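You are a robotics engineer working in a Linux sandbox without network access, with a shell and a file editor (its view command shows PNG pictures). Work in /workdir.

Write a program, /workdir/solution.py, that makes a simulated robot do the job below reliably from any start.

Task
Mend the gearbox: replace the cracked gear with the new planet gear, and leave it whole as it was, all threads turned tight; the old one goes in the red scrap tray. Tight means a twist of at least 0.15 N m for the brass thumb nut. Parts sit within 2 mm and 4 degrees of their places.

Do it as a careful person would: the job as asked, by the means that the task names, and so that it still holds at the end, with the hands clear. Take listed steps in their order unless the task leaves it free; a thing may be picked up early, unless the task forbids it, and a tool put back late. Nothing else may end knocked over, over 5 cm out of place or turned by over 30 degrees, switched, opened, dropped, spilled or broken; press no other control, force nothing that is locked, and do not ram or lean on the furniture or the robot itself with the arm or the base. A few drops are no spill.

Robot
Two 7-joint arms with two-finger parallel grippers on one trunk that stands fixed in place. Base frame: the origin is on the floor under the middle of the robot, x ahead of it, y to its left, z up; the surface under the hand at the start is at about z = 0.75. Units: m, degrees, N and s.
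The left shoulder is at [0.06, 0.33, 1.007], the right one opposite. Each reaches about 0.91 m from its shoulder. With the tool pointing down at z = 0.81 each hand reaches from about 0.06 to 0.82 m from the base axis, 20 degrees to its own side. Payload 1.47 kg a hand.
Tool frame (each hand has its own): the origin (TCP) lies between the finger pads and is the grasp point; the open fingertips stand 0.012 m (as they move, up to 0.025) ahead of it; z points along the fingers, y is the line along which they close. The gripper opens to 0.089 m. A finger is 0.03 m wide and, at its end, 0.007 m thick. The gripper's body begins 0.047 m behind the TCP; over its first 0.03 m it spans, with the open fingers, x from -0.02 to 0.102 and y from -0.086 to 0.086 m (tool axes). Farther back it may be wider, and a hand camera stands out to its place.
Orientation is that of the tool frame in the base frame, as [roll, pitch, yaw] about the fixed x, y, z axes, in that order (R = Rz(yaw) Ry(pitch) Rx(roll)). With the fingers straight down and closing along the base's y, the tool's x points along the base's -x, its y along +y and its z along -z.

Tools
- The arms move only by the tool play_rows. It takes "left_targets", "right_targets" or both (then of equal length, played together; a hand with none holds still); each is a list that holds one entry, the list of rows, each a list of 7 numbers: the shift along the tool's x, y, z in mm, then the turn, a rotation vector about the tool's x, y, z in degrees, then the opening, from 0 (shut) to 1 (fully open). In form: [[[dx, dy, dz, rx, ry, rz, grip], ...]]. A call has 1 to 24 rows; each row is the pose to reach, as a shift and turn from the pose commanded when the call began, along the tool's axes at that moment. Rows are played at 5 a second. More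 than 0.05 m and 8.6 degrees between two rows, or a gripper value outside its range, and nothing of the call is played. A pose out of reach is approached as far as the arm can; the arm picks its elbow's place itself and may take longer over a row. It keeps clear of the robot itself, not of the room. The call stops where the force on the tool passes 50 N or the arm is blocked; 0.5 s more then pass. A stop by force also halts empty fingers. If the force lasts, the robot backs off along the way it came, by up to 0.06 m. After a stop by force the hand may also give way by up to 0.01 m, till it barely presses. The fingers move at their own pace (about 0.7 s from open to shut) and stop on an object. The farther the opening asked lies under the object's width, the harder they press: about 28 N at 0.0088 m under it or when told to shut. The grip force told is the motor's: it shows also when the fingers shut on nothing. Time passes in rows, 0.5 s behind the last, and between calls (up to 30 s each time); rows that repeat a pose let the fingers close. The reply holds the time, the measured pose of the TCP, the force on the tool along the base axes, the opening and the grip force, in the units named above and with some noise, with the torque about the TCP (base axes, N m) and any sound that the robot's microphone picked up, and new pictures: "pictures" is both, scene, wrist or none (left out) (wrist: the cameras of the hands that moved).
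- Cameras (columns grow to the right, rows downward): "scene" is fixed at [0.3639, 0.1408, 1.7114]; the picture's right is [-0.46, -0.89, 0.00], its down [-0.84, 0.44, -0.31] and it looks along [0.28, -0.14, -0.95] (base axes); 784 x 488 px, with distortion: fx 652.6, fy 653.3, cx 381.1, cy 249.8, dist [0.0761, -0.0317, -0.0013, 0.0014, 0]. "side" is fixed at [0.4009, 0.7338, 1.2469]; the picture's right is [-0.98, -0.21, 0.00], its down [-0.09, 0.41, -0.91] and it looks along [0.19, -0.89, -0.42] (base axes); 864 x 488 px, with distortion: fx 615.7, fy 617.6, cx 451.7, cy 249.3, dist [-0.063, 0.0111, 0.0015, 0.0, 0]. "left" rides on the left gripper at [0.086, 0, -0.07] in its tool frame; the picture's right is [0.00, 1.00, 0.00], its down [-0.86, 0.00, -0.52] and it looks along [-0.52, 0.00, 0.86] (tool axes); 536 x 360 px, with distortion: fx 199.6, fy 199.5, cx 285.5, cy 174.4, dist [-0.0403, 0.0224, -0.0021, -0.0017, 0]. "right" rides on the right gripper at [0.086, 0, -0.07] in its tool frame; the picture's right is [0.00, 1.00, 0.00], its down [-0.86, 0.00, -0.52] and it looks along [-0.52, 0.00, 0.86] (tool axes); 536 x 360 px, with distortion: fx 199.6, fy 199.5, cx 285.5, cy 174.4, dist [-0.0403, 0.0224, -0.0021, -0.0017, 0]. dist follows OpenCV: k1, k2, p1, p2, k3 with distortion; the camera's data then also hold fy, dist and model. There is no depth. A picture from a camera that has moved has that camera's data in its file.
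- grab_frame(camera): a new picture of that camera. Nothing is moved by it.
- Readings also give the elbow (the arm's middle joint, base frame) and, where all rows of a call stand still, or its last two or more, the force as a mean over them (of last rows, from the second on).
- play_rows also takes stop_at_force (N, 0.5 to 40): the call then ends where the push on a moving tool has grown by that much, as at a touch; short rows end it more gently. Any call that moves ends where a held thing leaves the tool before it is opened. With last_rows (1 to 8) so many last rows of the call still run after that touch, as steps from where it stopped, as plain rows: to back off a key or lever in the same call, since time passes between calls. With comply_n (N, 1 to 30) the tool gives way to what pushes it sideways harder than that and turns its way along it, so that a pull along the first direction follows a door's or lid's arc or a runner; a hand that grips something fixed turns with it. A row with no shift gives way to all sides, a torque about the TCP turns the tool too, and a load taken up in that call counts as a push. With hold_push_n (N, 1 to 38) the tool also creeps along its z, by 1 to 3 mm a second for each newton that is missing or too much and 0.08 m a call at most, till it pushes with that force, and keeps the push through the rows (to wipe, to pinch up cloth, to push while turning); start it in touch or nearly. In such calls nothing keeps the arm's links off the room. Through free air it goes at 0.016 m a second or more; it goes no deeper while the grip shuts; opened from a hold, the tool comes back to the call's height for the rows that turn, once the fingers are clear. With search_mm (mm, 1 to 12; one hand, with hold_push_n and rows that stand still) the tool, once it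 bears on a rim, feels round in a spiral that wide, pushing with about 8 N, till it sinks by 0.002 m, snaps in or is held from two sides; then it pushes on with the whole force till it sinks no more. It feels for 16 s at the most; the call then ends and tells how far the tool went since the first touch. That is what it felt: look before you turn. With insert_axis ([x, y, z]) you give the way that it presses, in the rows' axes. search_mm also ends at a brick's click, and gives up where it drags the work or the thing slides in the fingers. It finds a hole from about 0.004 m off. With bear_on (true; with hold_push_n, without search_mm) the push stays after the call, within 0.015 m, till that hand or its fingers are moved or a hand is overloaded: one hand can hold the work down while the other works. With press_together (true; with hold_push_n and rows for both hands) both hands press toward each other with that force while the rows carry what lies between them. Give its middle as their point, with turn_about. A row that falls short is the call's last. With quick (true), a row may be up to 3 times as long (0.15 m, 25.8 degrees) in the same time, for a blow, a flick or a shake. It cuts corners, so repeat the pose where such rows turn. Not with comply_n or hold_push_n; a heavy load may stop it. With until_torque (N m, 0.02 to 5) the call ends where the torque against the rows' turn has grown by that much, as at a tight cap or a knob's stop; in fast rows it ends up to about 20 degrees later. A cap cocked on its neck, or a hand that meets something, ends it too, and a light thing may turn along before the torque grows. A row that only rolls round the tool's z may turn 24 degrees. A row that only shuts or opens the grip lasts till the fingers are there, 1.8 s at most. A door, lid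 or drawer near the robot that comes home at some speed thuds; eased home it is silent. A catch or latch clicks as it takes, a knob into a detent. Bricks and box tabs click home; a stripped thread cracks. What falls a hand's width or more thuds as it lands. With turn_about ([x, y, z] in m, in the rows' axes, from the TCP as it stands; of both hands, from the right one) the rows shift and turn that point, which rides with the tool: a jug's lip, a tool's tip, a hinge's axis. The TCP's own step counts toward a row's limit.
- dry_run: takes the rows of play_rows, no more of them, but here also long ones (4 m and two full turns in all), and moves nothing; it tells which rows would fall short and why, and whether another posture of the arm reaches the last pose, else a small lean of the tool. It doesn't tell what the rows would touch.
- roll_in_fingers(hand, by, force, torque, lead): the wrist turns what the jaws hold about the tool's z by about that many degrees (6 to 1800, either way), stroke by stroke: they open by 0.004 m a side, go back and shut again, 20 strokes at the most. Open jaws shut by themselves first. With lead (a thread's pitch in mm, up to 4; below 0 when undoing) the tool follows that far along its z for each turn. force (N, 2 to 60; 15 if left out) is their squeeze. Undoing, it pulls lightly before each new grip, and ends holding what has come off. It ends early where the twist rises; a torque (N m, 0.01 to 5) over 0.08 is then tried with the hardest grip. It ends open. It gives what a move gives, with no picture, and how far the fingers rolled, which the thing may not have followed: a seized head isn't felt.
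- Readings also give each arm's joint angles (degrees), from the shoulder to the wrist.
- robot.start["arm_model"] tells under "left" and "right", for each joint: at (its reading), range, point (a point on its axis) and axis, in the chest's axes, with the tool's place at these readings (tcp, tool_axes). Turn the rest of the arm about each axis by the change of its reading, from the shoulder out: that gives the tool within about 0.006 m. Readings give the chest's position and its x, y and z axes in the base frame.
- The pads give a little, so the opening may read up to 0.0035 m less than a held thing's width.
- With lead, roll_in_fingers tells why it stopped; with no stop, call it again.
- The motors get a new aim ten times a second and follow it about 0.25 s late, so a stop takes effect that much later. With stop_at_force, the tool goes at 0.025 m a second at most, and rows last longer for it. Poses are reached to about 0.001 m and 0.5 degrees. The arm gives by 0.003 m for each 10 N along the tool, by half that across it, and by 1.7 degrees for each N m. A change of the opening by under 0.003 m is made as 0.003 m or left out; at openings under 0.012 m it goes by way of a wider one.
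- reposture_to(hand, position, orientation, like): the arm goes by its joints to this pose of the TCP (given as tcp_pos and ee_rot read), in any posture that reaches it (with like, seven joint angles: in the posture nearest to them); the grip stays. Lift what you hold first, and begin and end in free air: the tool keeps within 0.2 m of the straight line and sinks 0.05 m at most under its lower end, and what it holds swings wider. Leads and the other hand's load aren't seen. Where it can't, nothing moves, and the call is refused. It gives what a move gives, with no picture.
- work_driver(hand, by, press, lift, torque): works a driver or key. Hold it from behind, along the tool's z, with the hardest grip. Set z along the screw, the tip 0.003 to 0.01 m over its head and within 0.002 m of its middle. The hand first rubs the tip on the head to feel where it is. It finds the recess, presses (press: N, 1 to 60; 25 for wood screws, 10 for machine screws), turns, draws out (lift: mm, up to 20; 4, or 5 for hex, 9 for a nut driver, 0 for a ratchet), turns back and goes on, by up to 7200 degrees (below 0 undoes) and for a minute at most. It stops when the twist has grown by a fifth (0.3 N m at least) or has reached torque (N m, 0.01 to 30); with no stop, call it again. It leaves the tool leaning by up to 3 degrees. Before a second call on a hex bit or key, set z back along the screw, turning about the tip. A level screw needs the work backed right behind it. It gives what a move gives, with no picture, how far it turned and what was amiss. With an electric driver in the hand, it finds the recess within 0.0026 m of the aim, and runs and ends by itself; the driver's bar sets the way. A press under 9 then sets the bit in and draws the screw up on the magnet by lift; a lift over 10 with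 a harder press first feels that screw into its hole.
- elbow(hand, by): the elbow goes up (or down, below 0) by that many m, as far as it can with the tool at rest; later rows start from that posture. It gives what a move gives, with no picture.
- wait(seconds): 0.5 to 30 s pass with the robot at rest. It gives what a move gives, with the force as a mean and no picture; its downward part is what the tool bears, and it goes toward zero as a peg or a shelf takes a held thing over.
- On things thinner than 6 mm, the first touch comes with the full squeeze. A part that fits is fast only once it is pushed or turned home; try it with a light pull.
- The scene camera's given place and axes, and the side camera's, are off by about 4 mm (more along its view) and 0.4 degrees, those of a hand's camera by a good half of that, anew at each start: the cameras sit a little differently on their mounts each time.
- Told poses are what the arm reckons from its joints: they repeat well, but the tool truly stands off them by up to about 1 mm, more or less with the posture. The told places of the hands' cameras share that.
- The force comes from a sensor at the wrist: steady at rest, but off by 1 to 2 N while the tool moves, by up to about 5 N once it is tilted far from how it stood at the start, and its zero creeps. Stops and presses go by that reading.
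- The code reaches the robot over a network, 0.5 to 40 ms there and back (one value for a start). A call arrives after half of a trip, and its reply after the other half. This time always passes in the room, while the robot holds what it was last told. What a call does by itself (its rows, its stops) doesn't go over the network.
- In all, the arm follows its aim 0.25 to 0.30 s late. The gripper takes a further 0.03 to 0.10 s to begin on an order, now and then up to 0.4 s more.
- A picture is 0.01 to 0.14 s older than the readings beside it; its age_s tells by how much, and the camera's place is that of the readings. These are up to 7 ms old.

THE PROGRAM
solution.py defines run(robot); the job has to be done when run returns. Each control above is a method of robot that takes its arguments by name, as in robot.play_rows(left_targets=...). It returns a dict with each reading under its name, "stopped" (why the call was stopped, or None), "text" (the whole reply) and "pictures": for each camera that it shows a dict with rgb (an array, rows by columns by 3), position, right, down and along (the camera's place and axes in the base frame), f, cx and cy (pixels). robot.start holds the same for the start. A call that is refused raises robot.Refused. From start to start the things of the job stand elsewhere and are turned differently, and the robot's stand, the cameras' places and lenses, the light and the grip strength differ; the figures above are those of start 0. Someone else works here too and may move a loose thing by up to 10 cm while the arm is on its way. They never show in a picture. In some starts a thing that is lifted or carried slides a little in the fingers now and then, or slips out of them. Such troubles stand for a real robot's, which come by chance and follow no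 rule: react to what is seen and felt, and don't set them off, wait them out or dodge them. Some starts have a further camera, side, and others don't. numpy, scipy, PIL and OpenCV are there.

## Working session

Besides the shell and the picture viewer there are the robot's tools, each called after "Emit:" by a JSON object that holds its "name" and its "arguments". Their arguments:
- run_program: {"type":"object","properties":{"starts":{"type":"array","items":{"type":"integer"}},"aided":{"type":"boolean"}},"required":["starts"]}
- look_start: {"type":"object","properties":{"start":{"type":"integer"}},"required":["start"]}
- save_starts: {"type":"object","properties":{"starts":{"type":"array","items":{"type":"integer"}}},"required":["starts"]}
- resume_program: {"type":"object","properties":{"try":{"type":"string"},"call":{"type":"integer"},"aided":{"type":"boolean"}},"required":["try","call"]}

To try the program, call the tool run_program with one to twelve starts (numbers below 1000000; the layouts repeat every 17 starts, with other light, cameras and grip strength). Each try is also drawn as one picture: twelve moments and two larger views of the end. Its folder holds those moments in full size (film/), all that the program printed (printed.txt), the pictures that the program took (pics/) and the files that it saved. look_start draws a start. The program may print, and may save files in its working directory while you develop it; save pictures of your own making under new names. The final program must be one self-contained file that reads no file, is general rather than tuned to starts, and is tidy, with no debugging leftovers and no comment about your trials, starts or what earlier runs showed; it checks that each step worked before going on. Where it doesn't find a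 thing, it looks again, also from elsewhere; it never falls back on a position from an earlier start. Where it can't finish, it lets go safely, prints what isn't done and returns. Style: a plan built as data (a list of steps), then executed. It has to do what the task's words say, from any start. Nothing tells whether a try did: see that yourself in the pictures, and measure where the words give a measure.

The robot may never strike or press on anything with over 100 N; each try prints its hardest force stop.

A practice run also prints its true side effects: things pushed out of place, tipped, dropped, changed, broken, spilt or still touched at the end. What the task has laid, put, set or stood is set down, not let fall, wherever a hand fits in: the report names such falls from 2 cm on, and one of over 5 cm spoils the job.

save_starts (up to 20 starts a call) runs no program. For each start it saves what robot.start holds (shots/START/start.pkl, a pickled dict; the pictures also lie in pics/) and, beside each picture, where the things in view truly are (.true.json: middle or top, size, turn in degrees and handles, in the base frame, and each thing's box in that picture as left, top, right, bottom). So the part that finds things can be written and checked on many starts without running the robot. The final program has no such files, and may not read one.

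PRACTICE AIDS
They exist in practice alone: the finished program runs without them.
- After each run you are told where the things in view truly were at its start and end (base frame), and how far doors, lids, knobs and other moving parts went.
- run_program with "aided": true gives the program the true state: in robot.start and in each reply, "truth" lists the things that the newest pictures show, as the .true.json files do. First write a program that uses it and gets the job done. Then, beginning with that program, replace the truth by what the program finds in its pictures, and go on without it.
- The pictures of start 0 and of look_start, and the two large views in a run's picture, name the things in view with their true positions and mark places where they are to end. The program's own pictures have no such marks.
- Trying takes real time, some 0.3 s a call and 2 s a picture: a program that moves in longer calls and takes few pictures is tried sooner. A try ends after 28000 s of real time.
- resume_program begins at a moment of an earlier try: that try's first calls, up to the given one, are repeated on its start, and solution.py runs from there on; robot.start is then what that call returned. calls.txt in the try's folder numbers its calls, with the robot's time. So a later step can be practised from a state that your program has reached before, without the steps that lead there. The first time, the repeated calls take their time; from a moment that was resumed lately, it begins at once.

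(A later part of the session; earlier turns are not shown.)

```bash
cd /workdir && ./ev.py 016 | awk '{k=$0; sub(/^ *[0-9]+/,"",k); if (c[k]++<1 || /^==/) print} /^==/{delete c}' | cut -c1-160 | head -130
```

```text
== runs/016_start2
 127[4] INJECTED drop of the first nut at [616.6 79.2 853.8] row 4
  fit (1.382,[625.4 192.9 751.3],axis[-0.04 -0.02 1. ]) | true brass t [624, 194, 759] -101/0
 215[5]  set_down(,left,[486.5 139.8 752. ]) !! Again('something was in the way of the left hand')
 216[5] PRINT trying again: something was in the way of the left hand
 222[5]  set_down(,left,[476.5 119.8 752. ]) !! Again('something was in the way of the left hand')
 277[5] PRINT stopped: something was in the way of the left hand; not done: take off nut 2, take off nut 3, take off the cover, find the cracked gear, put the
== runs/016_start4
 270[7] INJECTED drop of the cover at [661.7 -19.9 823.9] row 4
  fit (1.436,[635.4 -19.5 831.5],axis[-0. 0. -1.]) | true gearbox [636, -20, 826] -90/0
 337[9] INJECTED drop of the cracked gear at [621.7 3.7 852.1] row 2
  fit (0.3954,[585.4 9.7 772.8],axis[-0.16 0.08 -0.98]) | true cracked [585, 9, 762] 118/180
 383[9]  best_pinch(,cracked gear) = (93.39,left,[586.2 9.3 767.2],154.7,-55,0.04849) [0.3s]
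  fit (0.8746,[461.3 35.6 772.1],axis[ 0.08 0. -1. ]) | true cracked [462, 35, 760] 77/180
 448[9]  best_pinch(,cracked gear) = (95.32,left,[459.6 35.1 763.1],192.8,25,0.05513) [0.2s]
  fit (0.8739,[489. 28.5 772.3],axis[ 0.03 -0.1 -0.99]) | true cracked [489, 27, 760] 137/180
 511[9]  best_pinch(,cracked gear) = (97.93,left,[490.6 29.5 763.2],44.3,25,0.05564) [0.2s]
  fit (0.8855,[479.4 -25.9 771.6],axis[ 0.01 -0. -1. ]) | true cracked [480, -27, 760] -163/180
 579[9]  best_pinch(,cracked gear) = (98.67,left,[477.8 -24.7 762.5],144.8,25,0.05503) [0.2s]
  fit (0.8717,[488.2 -40.7 771.7],axis[ 0.01 0.01 -1. ]) | true cracked [489, -41, 760] -152/180
 644[9]  best_pinch(,cracked gear) = (98.88,left,[486.4 -39.6 762.7],151.8,25,0.05514) [0.2s]
  fit (0.8733,[487.7 -45.1 771.8],axis[-0. -0.04 -1. ]) | true cracked [488, -46, 760] 156/180
 709[9]  best_pinch(,cracked gear) = (98.13,left,[485.4 -42.7 760.1],132.5,25,0.05524) [0.2s]
 730[9]  retrieve(,cracked gear) !! Halt('the cracked gear does not stay upright')
 735[9] PRINT stopped: the cracked gear does not stay upright; not done: put the cracked gear in the tray, fit the new gear, put the cover back, screw on nut 
== runs/016_start6
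 128[4] INJECTED drop of the first nut at [615.9 79.4 854.1] row 4
  fit (1.372,[633.8 184.5 751.2],axis[0.05 0.01 1. ]) | true brass t [634, 186, 759] -113/0
 290[7] INJECTED drop of the cover at [611.1 79.9 823.2] row 5
  fit (1.351,[585.6 79.7 822.9],axis[4.47e-03 6.23e-04 1.00e+00]) | true gearbox [586, 80, 826] -90/0
 349[9] INJECTED drop of the cracked gear at [572. 103.4 812.8] row 7
  fit (0.8338,[765.5 92. 773.5],axis[ 0.93 0.05 -0.37]) | true red scr [690, 83, 763] 80/0
 394[9]  best_pinch(,cracked gear) = (83.35,left,[765.4 92. 768.6],183.2,-15,0.05407) [5.6s]
 403[9]  take_stray(,cracked gear,(83.35,left,[765.4 92. 768.6],183.2,-15,0.05407)) !! Again('the fingers did not get hold of the cracked gear')
 404[9]  retrieve(,cracked gear) !! Again('the fingers did not get hold of the cracked gear')
 405[9] PRINT trying again: the fingers did not get hold of the cracked gear
  fit (0.9251,[765.9 90.1 774.7],axis[ 0.94 -0.03 -0.34]) | true red scr [690, 83, 763] 80/0
 431[9]  best_pinch(,cracked gear) = (81.47,left,[765.8 90.1 770. ],178.1,-15,0.055) [5.0s]
 440[9]  take_stray(,cracked gear,(81.47,left,[765.8 90.1 770. ],178.1,-15,0.055)) !! Again('the fingers did not get hold of the cracked gear')
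  fit (0.9264,[771.3 89.9 773.3],axis[ 0.89 -0.07 -0.45]) | true red scr [690, 83, 763] 80/0
 468[9]  best_pinch(,cracked gear) = (106.7,left,[767.9 90.1 764.1],-4.302,15,0.055) [8.5s]
 477[9]  take_stray(,cracked gear,(106.7,left,[767.9 90.1 764.1],-4.302,15,0.055)) !! Again('the fingers did not get hold of the cracked gear')
  fit (0.9267,[781.9 81.6 770.8],axis[-0.8 0.4 0.45]) | true red scr [690, 83, 763] 80/0
 504[9]  best_pinch(,cracked gear) = (29.8,left,[767. 89.1 774.1],153.3,-40,0.02807) [8.1s]
 515[9]  take_stray(,cracked gear,(29.8,left,[767. 89.1 774.1],153.3,-40,0.02807)) !! Again('the fingers did not get hold of the cracked gear')
  fit (0.9364,[780.2 80. 777.4],axis[-0.7 0.42 0.58]) | true red scr [690, 83, 763] 80/0
 545[9]  best_pinch(,cracked gear) = (19.73,left,[771.3 85.2 784.5],149.3,-50,0.0327) [3.8s]
 556[9]  take_stray(,cracked gear,(19.73,left,[771.3 85.2 784.5],149.3,-50,0.0327)) !! Again('the fingers did not get hold of the cracked gear')
  fit (0.9241,[781.3 80.9 775.4],axis[-0.74 0.38 0.55]) | true red scr [690, 83, 763] 80/0
 586[9]  best_pinch(,cracked gear) = (28.37,left,[778.7 82.2 791.2],152.7,-50,0.0327) [8.1s]
 597[9]  take_stray(,cracked gear,(28.37,left,[778.7 82.2 791.2],152.7,-50,0.0327)) !! Again('the fingers did not get hold of the cracked gear')
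  fit (0.9314,[775.5 88.2 776. ],axis[ 0.94 -0.03 -0.33]) | true red scr [690, 83, 763] 80/0
 627[9]  best_pinch(,cracked gear) = (81.06,left,[775.4 88.2 771.3],178,-15,0.055) [10.2s]
 636[9]  take_stray(,cracked gear,(81.06,left,[775.4 88.2 771.3],178,-15,0.055)) !! Again('the fingers did not get hold of the cracked gear')
 645[9] PRINT stopped: the fingers did not get hold of the cracked gear; not done: put the cracked gear in the tray, fit the new gear, put the cover back, scr
== runs/016_start9
 296[9] INJECTED drop of the cracked gear at [572.5 103.3 813.2] row 2
  fit (0.8308,[738.7 118.6 773.7],axis[ 0.9 -0.02 -0.44]) | true brass t [636, 199, 759] -111/0
 343[9]  best_pinch(,cracked gear) = (78.79,left,[744.1 118.5 766.9],178.7,-15,0.055) [10.6s]
 352[9]  take_stray(,cracked gear,(78.79,left,[744.1 118.5 766.9],178.7,-15,0.055)) !! Again('the fingers did not get hold of the cracked gear')
 353[9]  retrieve(,cracked gear) !! Again('the fingers did not get hold of the cracked gear')
 354[9] PRINT trying again: the fingers did not get hold of the cracked gear
  fit (0.8571,[741.1 118. 775.4],axis[ 0.92 -0. -0.39]) | true planet  [616, 80, 811] 10/0
 380[9]  best_pinch(,cracked gear) = (84.32,left,[740.9 118. 770.4],179.8,-15,0.055) [10.8s]
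 389[9]  take_stray(,cracked gear,(84.32,left,[740.9 118. 770.4],179.8,-15,0.055)) !! Again('the fingers did not get hold of the cracked gear')
  fit (0.8644,[743.1 117.4 773.5],axis[ 0.9 0. -0.43]) | true planet  [616, 80, 811] 10/0
 417[9]  best_pinch(,cracked gear) = (85.98,left,[742.9 117.4 768.3],180.2,-15,0.055) [11.3s]
 426[9]  take_stray(,cracked gear,(85.98,left,[742.9 117.4 768.3],180.2,-15,0.055)) !! Again('the fingers did not get hold of the cracked gear')
  fit (0.8745,[744.4 116.7 776.6],axis[ 0.92 -0.01 -0.4 ]) | true planet  [616, 80, 811] 10/0
 454[9]  best_pinch(,cracked gear) = (80.63,left,[745. 116.7 768.7],179.6,-15,0.055) [12.8s]
 463[9]  take_stray(,cracked gear,(80.63,left,[745. 116.7 768.7],179.6,-15,0.055)) !! Again('the fingers did not get hold of the cracked gear')
  fit (0.882,[746.2 117.3 774. ],axis[ 0.9 -0.01 -0.43]) | true brass t [636, 199, 759] -111/0
 491[9]  best_pinch(,cracked gear) = (90.03,left,[742.1 117.3 767.8],179.2,-15,0.055) [13.4s]
 500[9]  take_stray(,cracked gear,(90.03,left,[742.1 117.3 767.8],179.2,-15,0.055)) !! Again('the fingers did not get hold of the cracked gear')
  fit (0.8963,[748.7 117.8 775.6],axis[ 0.91 -0.05 -0.41]) | true brass t [636, 199, 759] -111/0
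 528[9]  best_pinch(,cracked gear) = (81.13,left,[749.2 117.7 767.6],176.7,-15,0.055) [14.2s]
 537[9]  take_stray(,cracked gear,(81.13,left,[749.2 117.7 767.6],176.7,-15,0.055)) !! Again('the fingers did not get hold of the cracked gear')
  fit (0.8894,[749.8 115.8 776.7],axis[ 0.92 0. -0.39]) | true planet  [616, 80, 811] 10/0
 565[9]  best_pinch(,cracked gear) = (80.16,left,[750.4 115.9 768.8],180.3,-15,0.055) [15.8s]
 574[9]  take_stray(,cracked gear,(80.16,left,[750.4 115.9 768.8],180.3,-15,0.055)) !! Again('the fingers did not get hold of the cracked gear')
 582[9] PRINT stopped: the fingers did not get hold of the cracked gear; not done: put the cracked gear in the tray, fit the new gear, put the cover back, scr
== runs/016_start12
 193[5] INJECTED drop of the second nut at [621.2 55.8 854. ] row 1
  fit (0.9754,[605.2 63.1 830.7],axis[-0.05 0.04 1. ]) | true brass t [604, 64, 837] -85/1
 237[5]  best_pinch(,second nut) = (22.4,left,[597.7 69.1 838.7],141.2,0,0.03337) [2.4s]
  fit (1.316,[527.3 89.8 751.5],axis[0.01 0.07 1. ]) | true brass t [527, 92, 759] -121/0
 477[11] INJECTED drop of the cover at [602.5 183.7 842.8] row 5
  fit (1.401,[633.9 48.1 823.7],axis[8.61e-03 2.47e-04 1.00e+00]) | true gearbox [634, 48, 826] -104/0
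 504[11]  best_pinch(,cover) = (25.75,left,[582.2 47.2 826.2],271.6,0,0.01509) [135.2s]
  fit (2.015,[576.1 181.3 752. ],axis[0.01 0. 1. ]) | true gearbox [576, 182, 756] -89/0
 655[13] INJECTED drop of the second nut at [525.9 90.8 854.5] row 2
  fit (1.104,[544.8 76.5 767. ],axis[-0.06 -0.05 -1. ]) | true brass t [527, 92, 759] -121/0
 691[13]  best_pinch(,second nut) = (109.5,left,[550.8 81.3 765.7],-141.5,-55,0.0378) [0.1s]
  fit (0.9144,[492.5 58.7 762.6],axis[-0.43 -0.9 -0. ]) | true brass t [488, 52, 762] -29/90
 736[13]  best_pinch(,second nut) = (31.5,left,[488.5 50.4 760.7],64.22,25,0.0378) [0.1s]
  fit (1.283,[486.6 29.6 751.3],axis[0.01 0.02 1. ]) | true brass t [486, 31, 757] 25/0
 943[16] PRINT the gearbox is mended
== runs/016_start13
 136[4] INJECTED drop of the first nut at [615.7 -20.5 854.6] row 2
  fit (1.211,[640.4 40.5 767.3],axis[ 0.02 -0.06 -1. ]) | true brass t [640, 42, 759] 29/180
 180[4]  best_pinch(,first nut) = (132.2,left,[637.6 35.5 756.2],55.88,-10,0.03826) [2.5s]
  fit (1.256,[443.1 90. 766.7],axis[ 0.01 -0.01 -1. ]) | true brass t [442, 91, 757] 105/180
 225[4]  best_pinch(,first nut) = (118.1,left,[443.1 96.9 766.5],270.5,-55,0.03785) [0.1s]
  fit (0.9139,[439.1 108.3 763.1],axis[-0.27 -0.96 -0.01]) | true brass t [436, 102, 762] 166/90
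 270[4]  best_pinch(,first nut) = (31.78,left,[436.7 99.5 761.2],74.41,25,0.0378) [0.1s]
  fit (1.283,[435.3 99.2 751.9],axis[-0.04 0.06 1. ]) | true brass t [435, 101, 757] -88/0
 388[6] #267  left hand out of reach, approached as far as the arm can: row 14 (row 14: joint 1, 7 at its end (1 is at the shoulder); short by 
 396[6] #274  left hand out of reach, approached as far as the arm can: row 14 (row 14: joint 1, 7 at its end (1 is at the shoulder); short by 
 404[6] #281  left hand out of reach, approached as far as the arm can: row 14 (row 14: joint 1, 7 at its end (1 is at the shoulder); short by 
 412[6] #288  left hand out of reach, approached as far as the arm can: row 14 (row 14: joint 1, 7 at its end (1 is at the shoulder); short by 
 420[6] #295  left hand out of reach, approached as far as the arm can: row 14 (row 14: joint 1, 7 at its end (1 is at the shoulder); short by 
 428[6] #302  left hand out of reach, approached as far as the arm can: row 14 (row 14: joint 1, 7 at its end (1 is at the shoulder); short by 
 436[6] #309  left hand out of reach, approached as far as the arm can: row 14 (row 14: joint 1, 7 at its end (1 is at the shoulder); short by 
 440[6]  set_down(,left,[ 485.9 -120.5 752.6]) !! Refused('row 1 steps farther than a row can; nothing moved')
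 441[6] PRINT stopped: row 1 steps farther than a row can; nothing moved; not done: take off nut 3, take off the cover, find the cracked gear, put the cracked
== runs/016_start15
 257[6] INJECTED drop of the third nut at [571.1 53.6 841.7] row 7
  fit (1.307,[483.5 17.8 751.4],axis[-0.07 0.01 1. ]) | true brass t [482, 18, 759] -100/0
 293[7] INJECTED drop of the cover at [612.6 80.5 843.9] row 1
  fit (1.953,[532.5 -21.7 765.9],axis[-0.09 0.09 -0.99]) | true gearbox [532, -21, 764] -77/8
 338[7]  best_pinch(,cover) = (21.75,left,[481. -29.1 761. ],96.79,5,0.02362) [5.0s]
  fit (2.059,[526.3 -72.2 751.1],axis[-1.41e-03 -2.96e-04 1.00e+00]) | true gearbox [526, -72, 756] -81/0
 405[9] INJECTED drop of the cracked gear at [573. 103.9 812.4] row 2
  fit (0.8004,[803.3 86.2 763.3],axis[-0.6 0.12 0.79]) | true red scr [705, -14, 763] -99/0
 452[9]  best_pinch(,cracked gear) = (19.54,left,[796.1 87.7 773.4],168.3,-45,0.0327) [9.6s]
 463[9]  take_stray(,cracked gear,(19.54,left,[796.1 87.7 773.4],168.3,-45,0.0327)) !! Again('the fingers did not get hold of the cracked gear')
 464[9]  retrieve(,cracked gear) !! Again('the fingers did not get hold of the cracked gear')
 465[9] PRINT trying again: the fingers did not get hold of the cracked gear
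  fit (0.9721,[796.2 86.7 774.1],axis[ 0.88 0.07 -0.46]) | true red scr [705, -14, 763] -99/0
 494[9]  best_pinch(,cracked gear) = (87.9,left,[795.8 86.7 768.8],184.5,-15,0.055) [9.6s]
```

```bash
cd /workdir && sed -n '205,222p' runs/016_start2/log.txt | cut -c1-260; echo; sed -n '378,396p;434,441p' runs/016_start13/log.txt | cut -c1-400; echo;  sed -n '448,468p' runs/016_start4/log.txt | cut -c1-250
```

```text
    #136 t216 play l n1 [0.2, 0.1, 0.3, -0.1, 0.0, 0.0, 0.4] -> [572.2, 105.5, 861.8] [179.8, -0.1, -179.6] F[0.2, 0.1, -0.3] T0.01 w35.6 j7 -148.4 ey 0.2971 
    #137 t217 play l n1 [0.0, 0.0, 0.0, 0.0, 0.0, 0.0, 0.0] -> [571.6, 106.1, 861.7] [179.8, -0.2, -179.7] F[0.1, 0.0, -0.4] T-0.01 w22.8 j7 -148.5 ey 0.2971 
    #138 t220 play l n14 [0.0, 0.0, -0.7, 0.0, 0.0, -312.0, 0.0] -> [571.9, 106.1, 863.0] [-179.9, 0.1, 132.5] F[-0.6, 0.4, -0.5] T0.01 w22.4 j7 146.4 ey 0.2211 
    #139 t221 play l n1 [0.0, 0.0, -3.0, 0.0, 0.0, 0.0, 0.0] -> [571.9, 106.0, 865.9] [-179.9, 0.1, 132.3] F[0.1, 0.2, -0.8] T0.01 w22.4 j7 146.3 ey 0.2219 
  on_thread(left) = False [0.0s]
  free_spot(,second nut,[497.5 149.6 752. ],) = [486.5 139.8 752. ] [0.0s]
    #140 t222 play l n1 [-0.0, 0.2, -13.0, -0.0, -0.1, 0.1, 0.0] -> [571.3, 105.9, 878.9] [-179.9, 0.0, 132.3] F[0.2, 0.3, -1.0] T0.01 w22.4 j7 146.9 ey 0.225 
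    #141 t223 play l n4 [82.3, -39.9, -0.1, -0.0, 0.3, 2.3, 0.0] -> [485.9, 139.2, 878.9] [179.8, -0.3, 130.1] F[0.0, -0.1, -0.6] T0.0 w22.4 j7 151.3 ey 0.2809 
    #142 t224 play l n3 [-0.3, 0.2, 69.4, 0.0, -0.0, 0.0, 0.0] -> [486.9, 140.3, 809.4] [179.8, -0.3, 130.1] F[0.0, 0.3, -0.3] T0.01 w22.4 j7 146.3 ey 0.2489 
    #143 t226 play l n3 [-0.1, -0.0, 26.0, 0.0, -0.0, 0.0, 0.0] -> [487.5, 140.5, 789.7] [179.8, -0.3, 130.2] F[-0.1, -0.1, 0.8] T0.01 w22.4 j7 144.7 ey 0.2389 stop_at_force=6 || stopped in row 3 (left hand): the force on the tool changed by as much as was ask
  set_down(,left,[486.5 139.8 752. ]) !! Again('something was in the way of the left hand')
PRINT trying again: something was in the way of the left hand
    #144 t230 play l n4 [0.5, 0.4, -100.3, 0.2, 0.0, -0.0, 0.0] -> [487.3, 140.8, 890.1] [-179.7, -0.3, 130.1] F[0.4, -0.2, -0.7] T0.0 w22.4 j7 151.1 ey 0.2849 stop_at_force=15
  free_spot(,second nut,[468.3 121.6 752. ],) = [476.5 119.8 752. ] [0.0s]
    #145 t231 play l n1 [-9.0, -21.4, 11.0, -0.1, -0.1, 5.2, 0.0] -> [476.9, 120.6, 878.5] [179.9, -0.2, 124.9] F[0.0, 0.2, -0.8] T0.0 w22.4 j7 148.8 ey 0.2799 
    #146 t232 play l n3 [-0.3, -0.1, 69.4, 0.0, 0.0, -0.0, 0.0] -> [476.2, 119.9, 809.3] [179.9, -0.1, 125.0] F[0.1, 0.1, -0.4] T0.01 w22.4 j7 144.7 ey 0.2482 
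    #147 t234 play l n3 [-0.1, 0.1, 26.0, 0.0, 0.0, 0.0, 0.0] -> [476.2, 119.2, 789.8] [179.9, -0.2, 124.9] F[0.0, 0.1, -0.5] T0.0 w22.4 j7 143.3 ey 0.2391 stop_at_force=6 || stopped in row 3 (left hand): the force on the tool changed by as much as was asked; 
  set_down(,left,[476.5 119.8 752. ]) !! Again('something was in the way of the left hand')

    #259 t444 play l n3 [0.0, -0.1, 25.9, 0.0, -0.0, 0.0, 0.0] -> [436.4, 159.9, 785.5] [180.0, 0.1, 130.2] F[0.4, -0.2, -0.2] T0.0 w22.8 j7 138.1 ey 0.2331 stop_at_force=6
    #260 t446 play l n12 [-0.0, -0.1, 12.0, 0.0, 0.0, 0.0, 0.0] -> [436.2, 159.9, 779.1] [180.0, 0.1, 130.2] F[0.2, -0.1, 0.4] T0.0 w22.8 j7 136.7 ey 0.228 stop_at_force=2.5 || stopped in row 9 (left hand): the force on the tool changed by as much as was asked; the commanded pose now lies on the row's line, as far along as the tool got
    #261 t447 play l n1 [0.0, 0.0, 0.0, 0.0, 0.0, 0.0, 0.4] -> [436.2, 160.0, 779.1] [180.0, 0.1, 130.2] F[0.3, -0.1, -0.1] T0.0 w35.7 j7 136.7 ey 0.228 
    #262 t449 play l n4 [-0.1, 0.1, -111.5, -0.0, 0.0, -0.0, 0.4] -> [435.9, 159.4, 890.3] [180.0, 0.1, 130.2] F[0.2, -0.2, 0.0] T0.0 w35.7 j7 163.1 ey 0.357 
  set_down(,left,[435.9 159.5 752.6]) = None [0.1s]
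STEP 6 take_off_nut[2] after call 262 t449
    #263 t452 play l n12 [0.0, 0.0, -0.0, 0.0, 0.0, 277.6, 0.4] -> [435.8, 159.0, 890.4] [-179.7, 0.0, -147.8] F[0.2, 0.1, 0.0] T0.0 w35.7 j7 -79.2 ey 0.5259 
    #264 t454 play l n9 [-2.7, -246.4, 0.5, -0.1, 0.1, 44.9, 0.4] -> [570.7, -47.1, 890.3] [179.9, -0.1, 167.9] F[0.4, 0.0, 0.2] T0.01 w35.7 j7 -126.1 ey 0.307 
    #265 t456 play l n4 [-0.0, 0.1, 31.5, 0.0, -0.0, 0.0, 0.4] -> [571.1, -46.6, 858.6] [179.8, -0.1, 167.4] F[0.1, -0.1, 0.0] T0.01 w35.7 j7 -125.7 ey 0.311 stop_at_force=6
    #266 t457 play l n1 [0.0, 0.0, 0.0, 0.0, 0.0, 0.0, 0.0] -> [571.3, -46.1, 858.8] [179.7, -0.1, 167.4] F[0.5, 1.4, 0.8] T-0.01 w22.4 j7 -125.7 ey 0.3109 
    #267 t460 play l n14 [0.0, 0.0, -0.7, 0.0, 0.0, -312.2, 0.0] -> [571.0, -46.2, 859.3] [-179.9, 0.4, 112.2] F[2.7, -4.9, 0.2] T-0.02 w22.4 j7 175.5 ey 0.3031  || left hand out of reach, approached as far as the arm can: row 14 (row 14: joint 1, 7 at its end (1 is at the shoulder); short by 0.002 m and 8.0 degrees)
    #268 t461 play l n1 [0.0, 0.0, -3.0, 0.0, 0.0, 0.0, 0.0] -> [571.0, -46.2, 859.3] [-179.9, 0.4, 112.2] F[2.7, -3.9, -4.3] T-0.01 w22.4 j7 175.5 ey 0.302 
    #269 t462 play l n1 [0.0, 0.0, 3.0, 0.0, 0.0, 0.0, 0.0] -> [571.0, -46.2, 859.3] [-179.9, 0.4, 112.2] F[1.3, -2.7, 0.3] T0.03 w22.4 j7 175.5 ey 0.302 
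  on_thread(left) = True [0.0s]
    #270 t463 play l n1 [0.0, 0.0, 0.0, 0.0, 0.0, 0.0, 0.4] -> [570.7, -45.4, 859.7] [-179.9, 0.4, 112.2] F[0.5, -0.3, 0.1] T0.01 w35.7 j7 175.5 ey 0.3031 
    #271 t466 play l n13 [0.0, 0.0, -0.0, 0.0, 0.0, 304.6, 0.4] -> [570.4, -44.7, 859.8] [-179.5, 0.0, 167.1] F[0.3, -0.4, 0.1] T0.0 w35.7 j7 -124.0 ey 0.3201 
    #272 t467 play l n1 [-0.1, -0.4, -0.0, -0.1, 0.0, 5.4, 0.4] -> [570.6, -45.3, 860.0] [-179.7, 0.0, 162.1] F[0.0, -0.3, 0.0] T0.01 w35.7 j7 -129.1 ey 0.3172 
    #273 t468 play l n1 [0.0, 0.0, 0.0, 0.0, 0.0, 0.0, 0.0] -> [570.6, -45.6, 859.9] [-179.6, 0.0, 162.1] F[0.4, -1.6, 0.2] T0.01 w22.8 j7 -129.1 ey 0.3181 
    #274 t471 play l n14 [0.0, 0.0, -0.7, 0.0, 0.0, -317.5, 0.0] -> [570.6, -45.8, 860.6] [-180.0, 0.5, 112.6] F[2.3, -5.0, -0.1] T0.0 w22.8 j7 175.8 ey 0.3029  || left hand out of reach, approached as far as the arm can: row 14 (row 14: joint 1, 7 at its end (1 is at the shoulder); short by 0.001 m and 7.0 degrees)
    #307 t522 play l n1 [-0.1, -1.0, 0.1, -0.2, 0.0, 12.4, 0.4] -> [571.0, -43.3, 863.2] [-179.6, 0.0, 155.3] F[0.4, -0.4, -0.2] T0.01 w35.7 j7 -136.0 ey 0.32 
    #308 t524 play l n1 [0.0, 0.0, 0.0, 0.0, 0.0, 0.0, 0.0] -> [569.9, -45.2, 863.2] [-179.4, 0.0, 155.2] F[-0.1, -2.7, 0.0] T-0.02 w22.8 j7 -136.0 ey 0.319 
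    #309 t527 play l n14 [0.0, 0.0, -0.7, 0.0, 0.0, -324.4, 0.0] -> [570.3, -44.3, 864.9] [-179.7, 0.7, 113.1] F[1.3, -4.6, 0.1] T0.0 w22.8 j7 175.8 ey 0.3039  || left hand out of reach, approached as far as the arm can: row 14 (row 14: joint 1, 7 at its end (1 is at the shoulder); short by 0.001 m and 6.0 degrees)
    #310 t528 play l n1 [0.0, 0.0, -3.0, 0.0, 0.0, 0.0, 0.0] -> [570.3, -41.7, 867.0] [-179.7, 0.5, 113.2] F[0.6, -0.3, -0.3] T0.01 w22.8 j7 175.8 ey 0.3062 
  on_thread(left) = False [0.0s]
  free_spot(,third nut,[488.8 -85.1 752.6],) = [ 485.9 -120.5  752.6] [0.0s]
  set_down(,left,[ 485.9 -120.5  752.6]) !! Refused('row 1 steps farther than a row can; nothing moved')
PRINT stopped: row 1 steps farther than a row can; nothing moved; not done: take off nut 3, take off the cover, find the cracked gear, put the cracked gear in the tray, fit the new gear, put the cover back, screw on nut 1 and tighten it, screw on nut 2 and tighten it, screw on nut 3 and tighten it, look the work over, stand back

  best_pinch(,cracked gear) = (95.32,left,[459.6  35.1 763.1],192.8,25,0.05513) [0.2s]
    #315 t528 play l n1 [-0.2, -0.2, -10.1, 0.0, -0.1, 0.2, 0.6] -> [427.5, 38.9, 910.2] [180.0, 0.0, 173.5] F[0.1, -0.2, 0.2] T-0.02 w55.5 j7 -146.9 ey 0.2913 
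    #316 t531 play l n7 [0.0, 0.0, -0.0, 0.0, 0.0, -154.3, 0.6] -> [427.8, 39.2, 910.5] [179.9, 0.0, -32.1] F[0.2, -0.3, -0.1] T-0.01 w55.5 j7 7.0 ey 0.2895 
    #317 t532 play l n6 [41.1, -25.7, 0.1, 0.0, -0.1, -45.0, 0.6] -> [476.4, 38.8, 910.3] [-180.0, 0.3, 12.9] F[0.1, -0.2, 0.3] T-0.02 w55.5 j7 49.5 ey 0.277 
    #318 t534 play l n4 [10.5, -0.0, 2.3, 0.0, -25.0, 0.0, 0.6] -> [486.3, 40.8, 908.2] [-180.0, 25.2, 12.6] F[-0.2, 0.5, -0.1] T0.01 w55.5 j7 36.9 ey 0.259 
    #319 t538 play l n9 [36.4, -0.1, 78.0, -0.0, 0.0, -0.0, 0.6] -> [486.4, 41.3, 821.7] [-180.0, 25.2, 12.6] F[-0.6, 0.3, 0.1] T0.01 w55.5 j7 34.5 ey 0.2488 stop_at_force=6
    #320 t540 play l n4 [-0.0, 0.0, 32.0, -0.0, 0.0, -0.0, 0.6] -> [472.9, 38.5, 792.9] [-180.0, 25.2, 12.6] F[-0.5, 0.2, 0.2] T-0.01 w55.5 j7 34.2 ey 0.246 stop_at_force=4
    #321 t542 play l n8 [0.0, 0.1, 8.0, -0.0, 0.0, -0.0, 0.6] -> [469.4, 38.0, 785.1] [-180.0, 25.2, 12.6] F[-0.6, 0.3, 0.0] T0.0 w55.5 j7 34.1 ey 0.245 stop_at_force=3
    #322 t544 play l n1 [0.0, 0.0, 0.0, 0.0, 0.0, 0.0, 0.0] -> [470.3, 37.9, 786.6] [-180.0, 25.1, 12.6] F[-0.6, 0.7, 2.9] T-0.01 w39.6 j7 34.1 ey 0.245 
    #323 t546 play l n9 [0.0, -0.3, -41.1, -0.0, 0.0, -0.0, 0.0] -> [486.7, 42.2, 823.4] [179.9, 25.1, 12.7] F[-0.6, 0.3, -0.2] T0.0 w39.6 j7 34.5 ey 0.25 stop_at_force=12
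  take_stray(,cracked gear,(95.32,left,[459.6  35.1 763.1],192.8,25,0.05513)) = None [0.0s]
  free_spot(,cracked gear,[510.8   8.3 752.5],) = [475.7  10.3 752.5] [0.0s]
    #324 t547 play l n3 [-26.8, -0.4, -57.6, 0.0, -0.1, 0.0, 0.0] -> [485.8, 42.7, 886.7] [-180.0, 25.1, 12.7] F[-0.5, 0.3, -0.3] T-0.01 w39.6 j7 36.3 ey 0.2579 
    #325 t549 play l n4 [-11.3, -0.6, 2.4, 0.0, 25.1, 0.0, 0.0] -> [475.4, 40.3, 889.2] [180.0, -0.3, 12.8] F[0.1, -0.2, -0.1] T-0.01 w39.6 j7 49.1 ey 0.271 
    #326 t550 play l n3 [-5.5, 28.6, 0.3, 0.0, -0.0, -22.3, 0.0] -> [476.5, 10.9, 888.8] [-179.9, -0.2, 34.9] F[0.0, 0.0, 0.1] T-0.01 w39.6 j7 73.6 ey 0.2571 
    #327 t552 play l n8 [-20.5, -0.0, 10.6, -0.0, 55.0, -0.0, 0.0] -> [460.4, -0.5, 877.9] [179.6, -54.9, 35.5] F[2.0, -0.9, 0.0] T0.23 w39.6 j7 133.1 ey 0.195 
    #328 t556 play l n9 [-66.6, -0.0, 46.6, -0.0, -0.0, 0.0, 0.0] -> [460.2, -0.2, 797.0] [179.7, -54.8, 35.5] F[2.1, -0.4, 0.2] T0.18 w39.6 j7 141.5 ey 0.159 stop_at_force=6
    #329 t560 play l n21 [-16.4, -0.0, 11.5, -0.0, 0.0, -0.0, 0.0] -> [460.1, -0.6, 783.8] [179.8, -54.8, 35.5] F[1.8, -0.7, 0.4] T0.2 w39.6 j7 142.7 ey 0.1531 stop_at_force=2.5 || stopped in row 17 (left hand): the force on the tool changed by as mu
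    #330 t561 play l n1 [0.0, 0.0, 0.0, 0.0, 0.0, 0.0, 0.6] -> [460.1, -0.6, 783.8] [179.7, -54.8, 35.5] F[2.0, -0.9, 0.1] T0.22 w49.2 j7 142.7 ey 0.1529 
    #331 t562 play l n4 [78.5, 0.3, -55.4, 0.2, 0.0, -0.0, 0.6] -> [460.0, -0.8, 880.0] [179.8, -54.7, 35.4] F[2.1, -0.8, 0.2] T0.22 w49.2 j7 132.7 ey 0.1959 
  set_down(,left,[475.7  10.3 752.5]) = None [0.1s]
```

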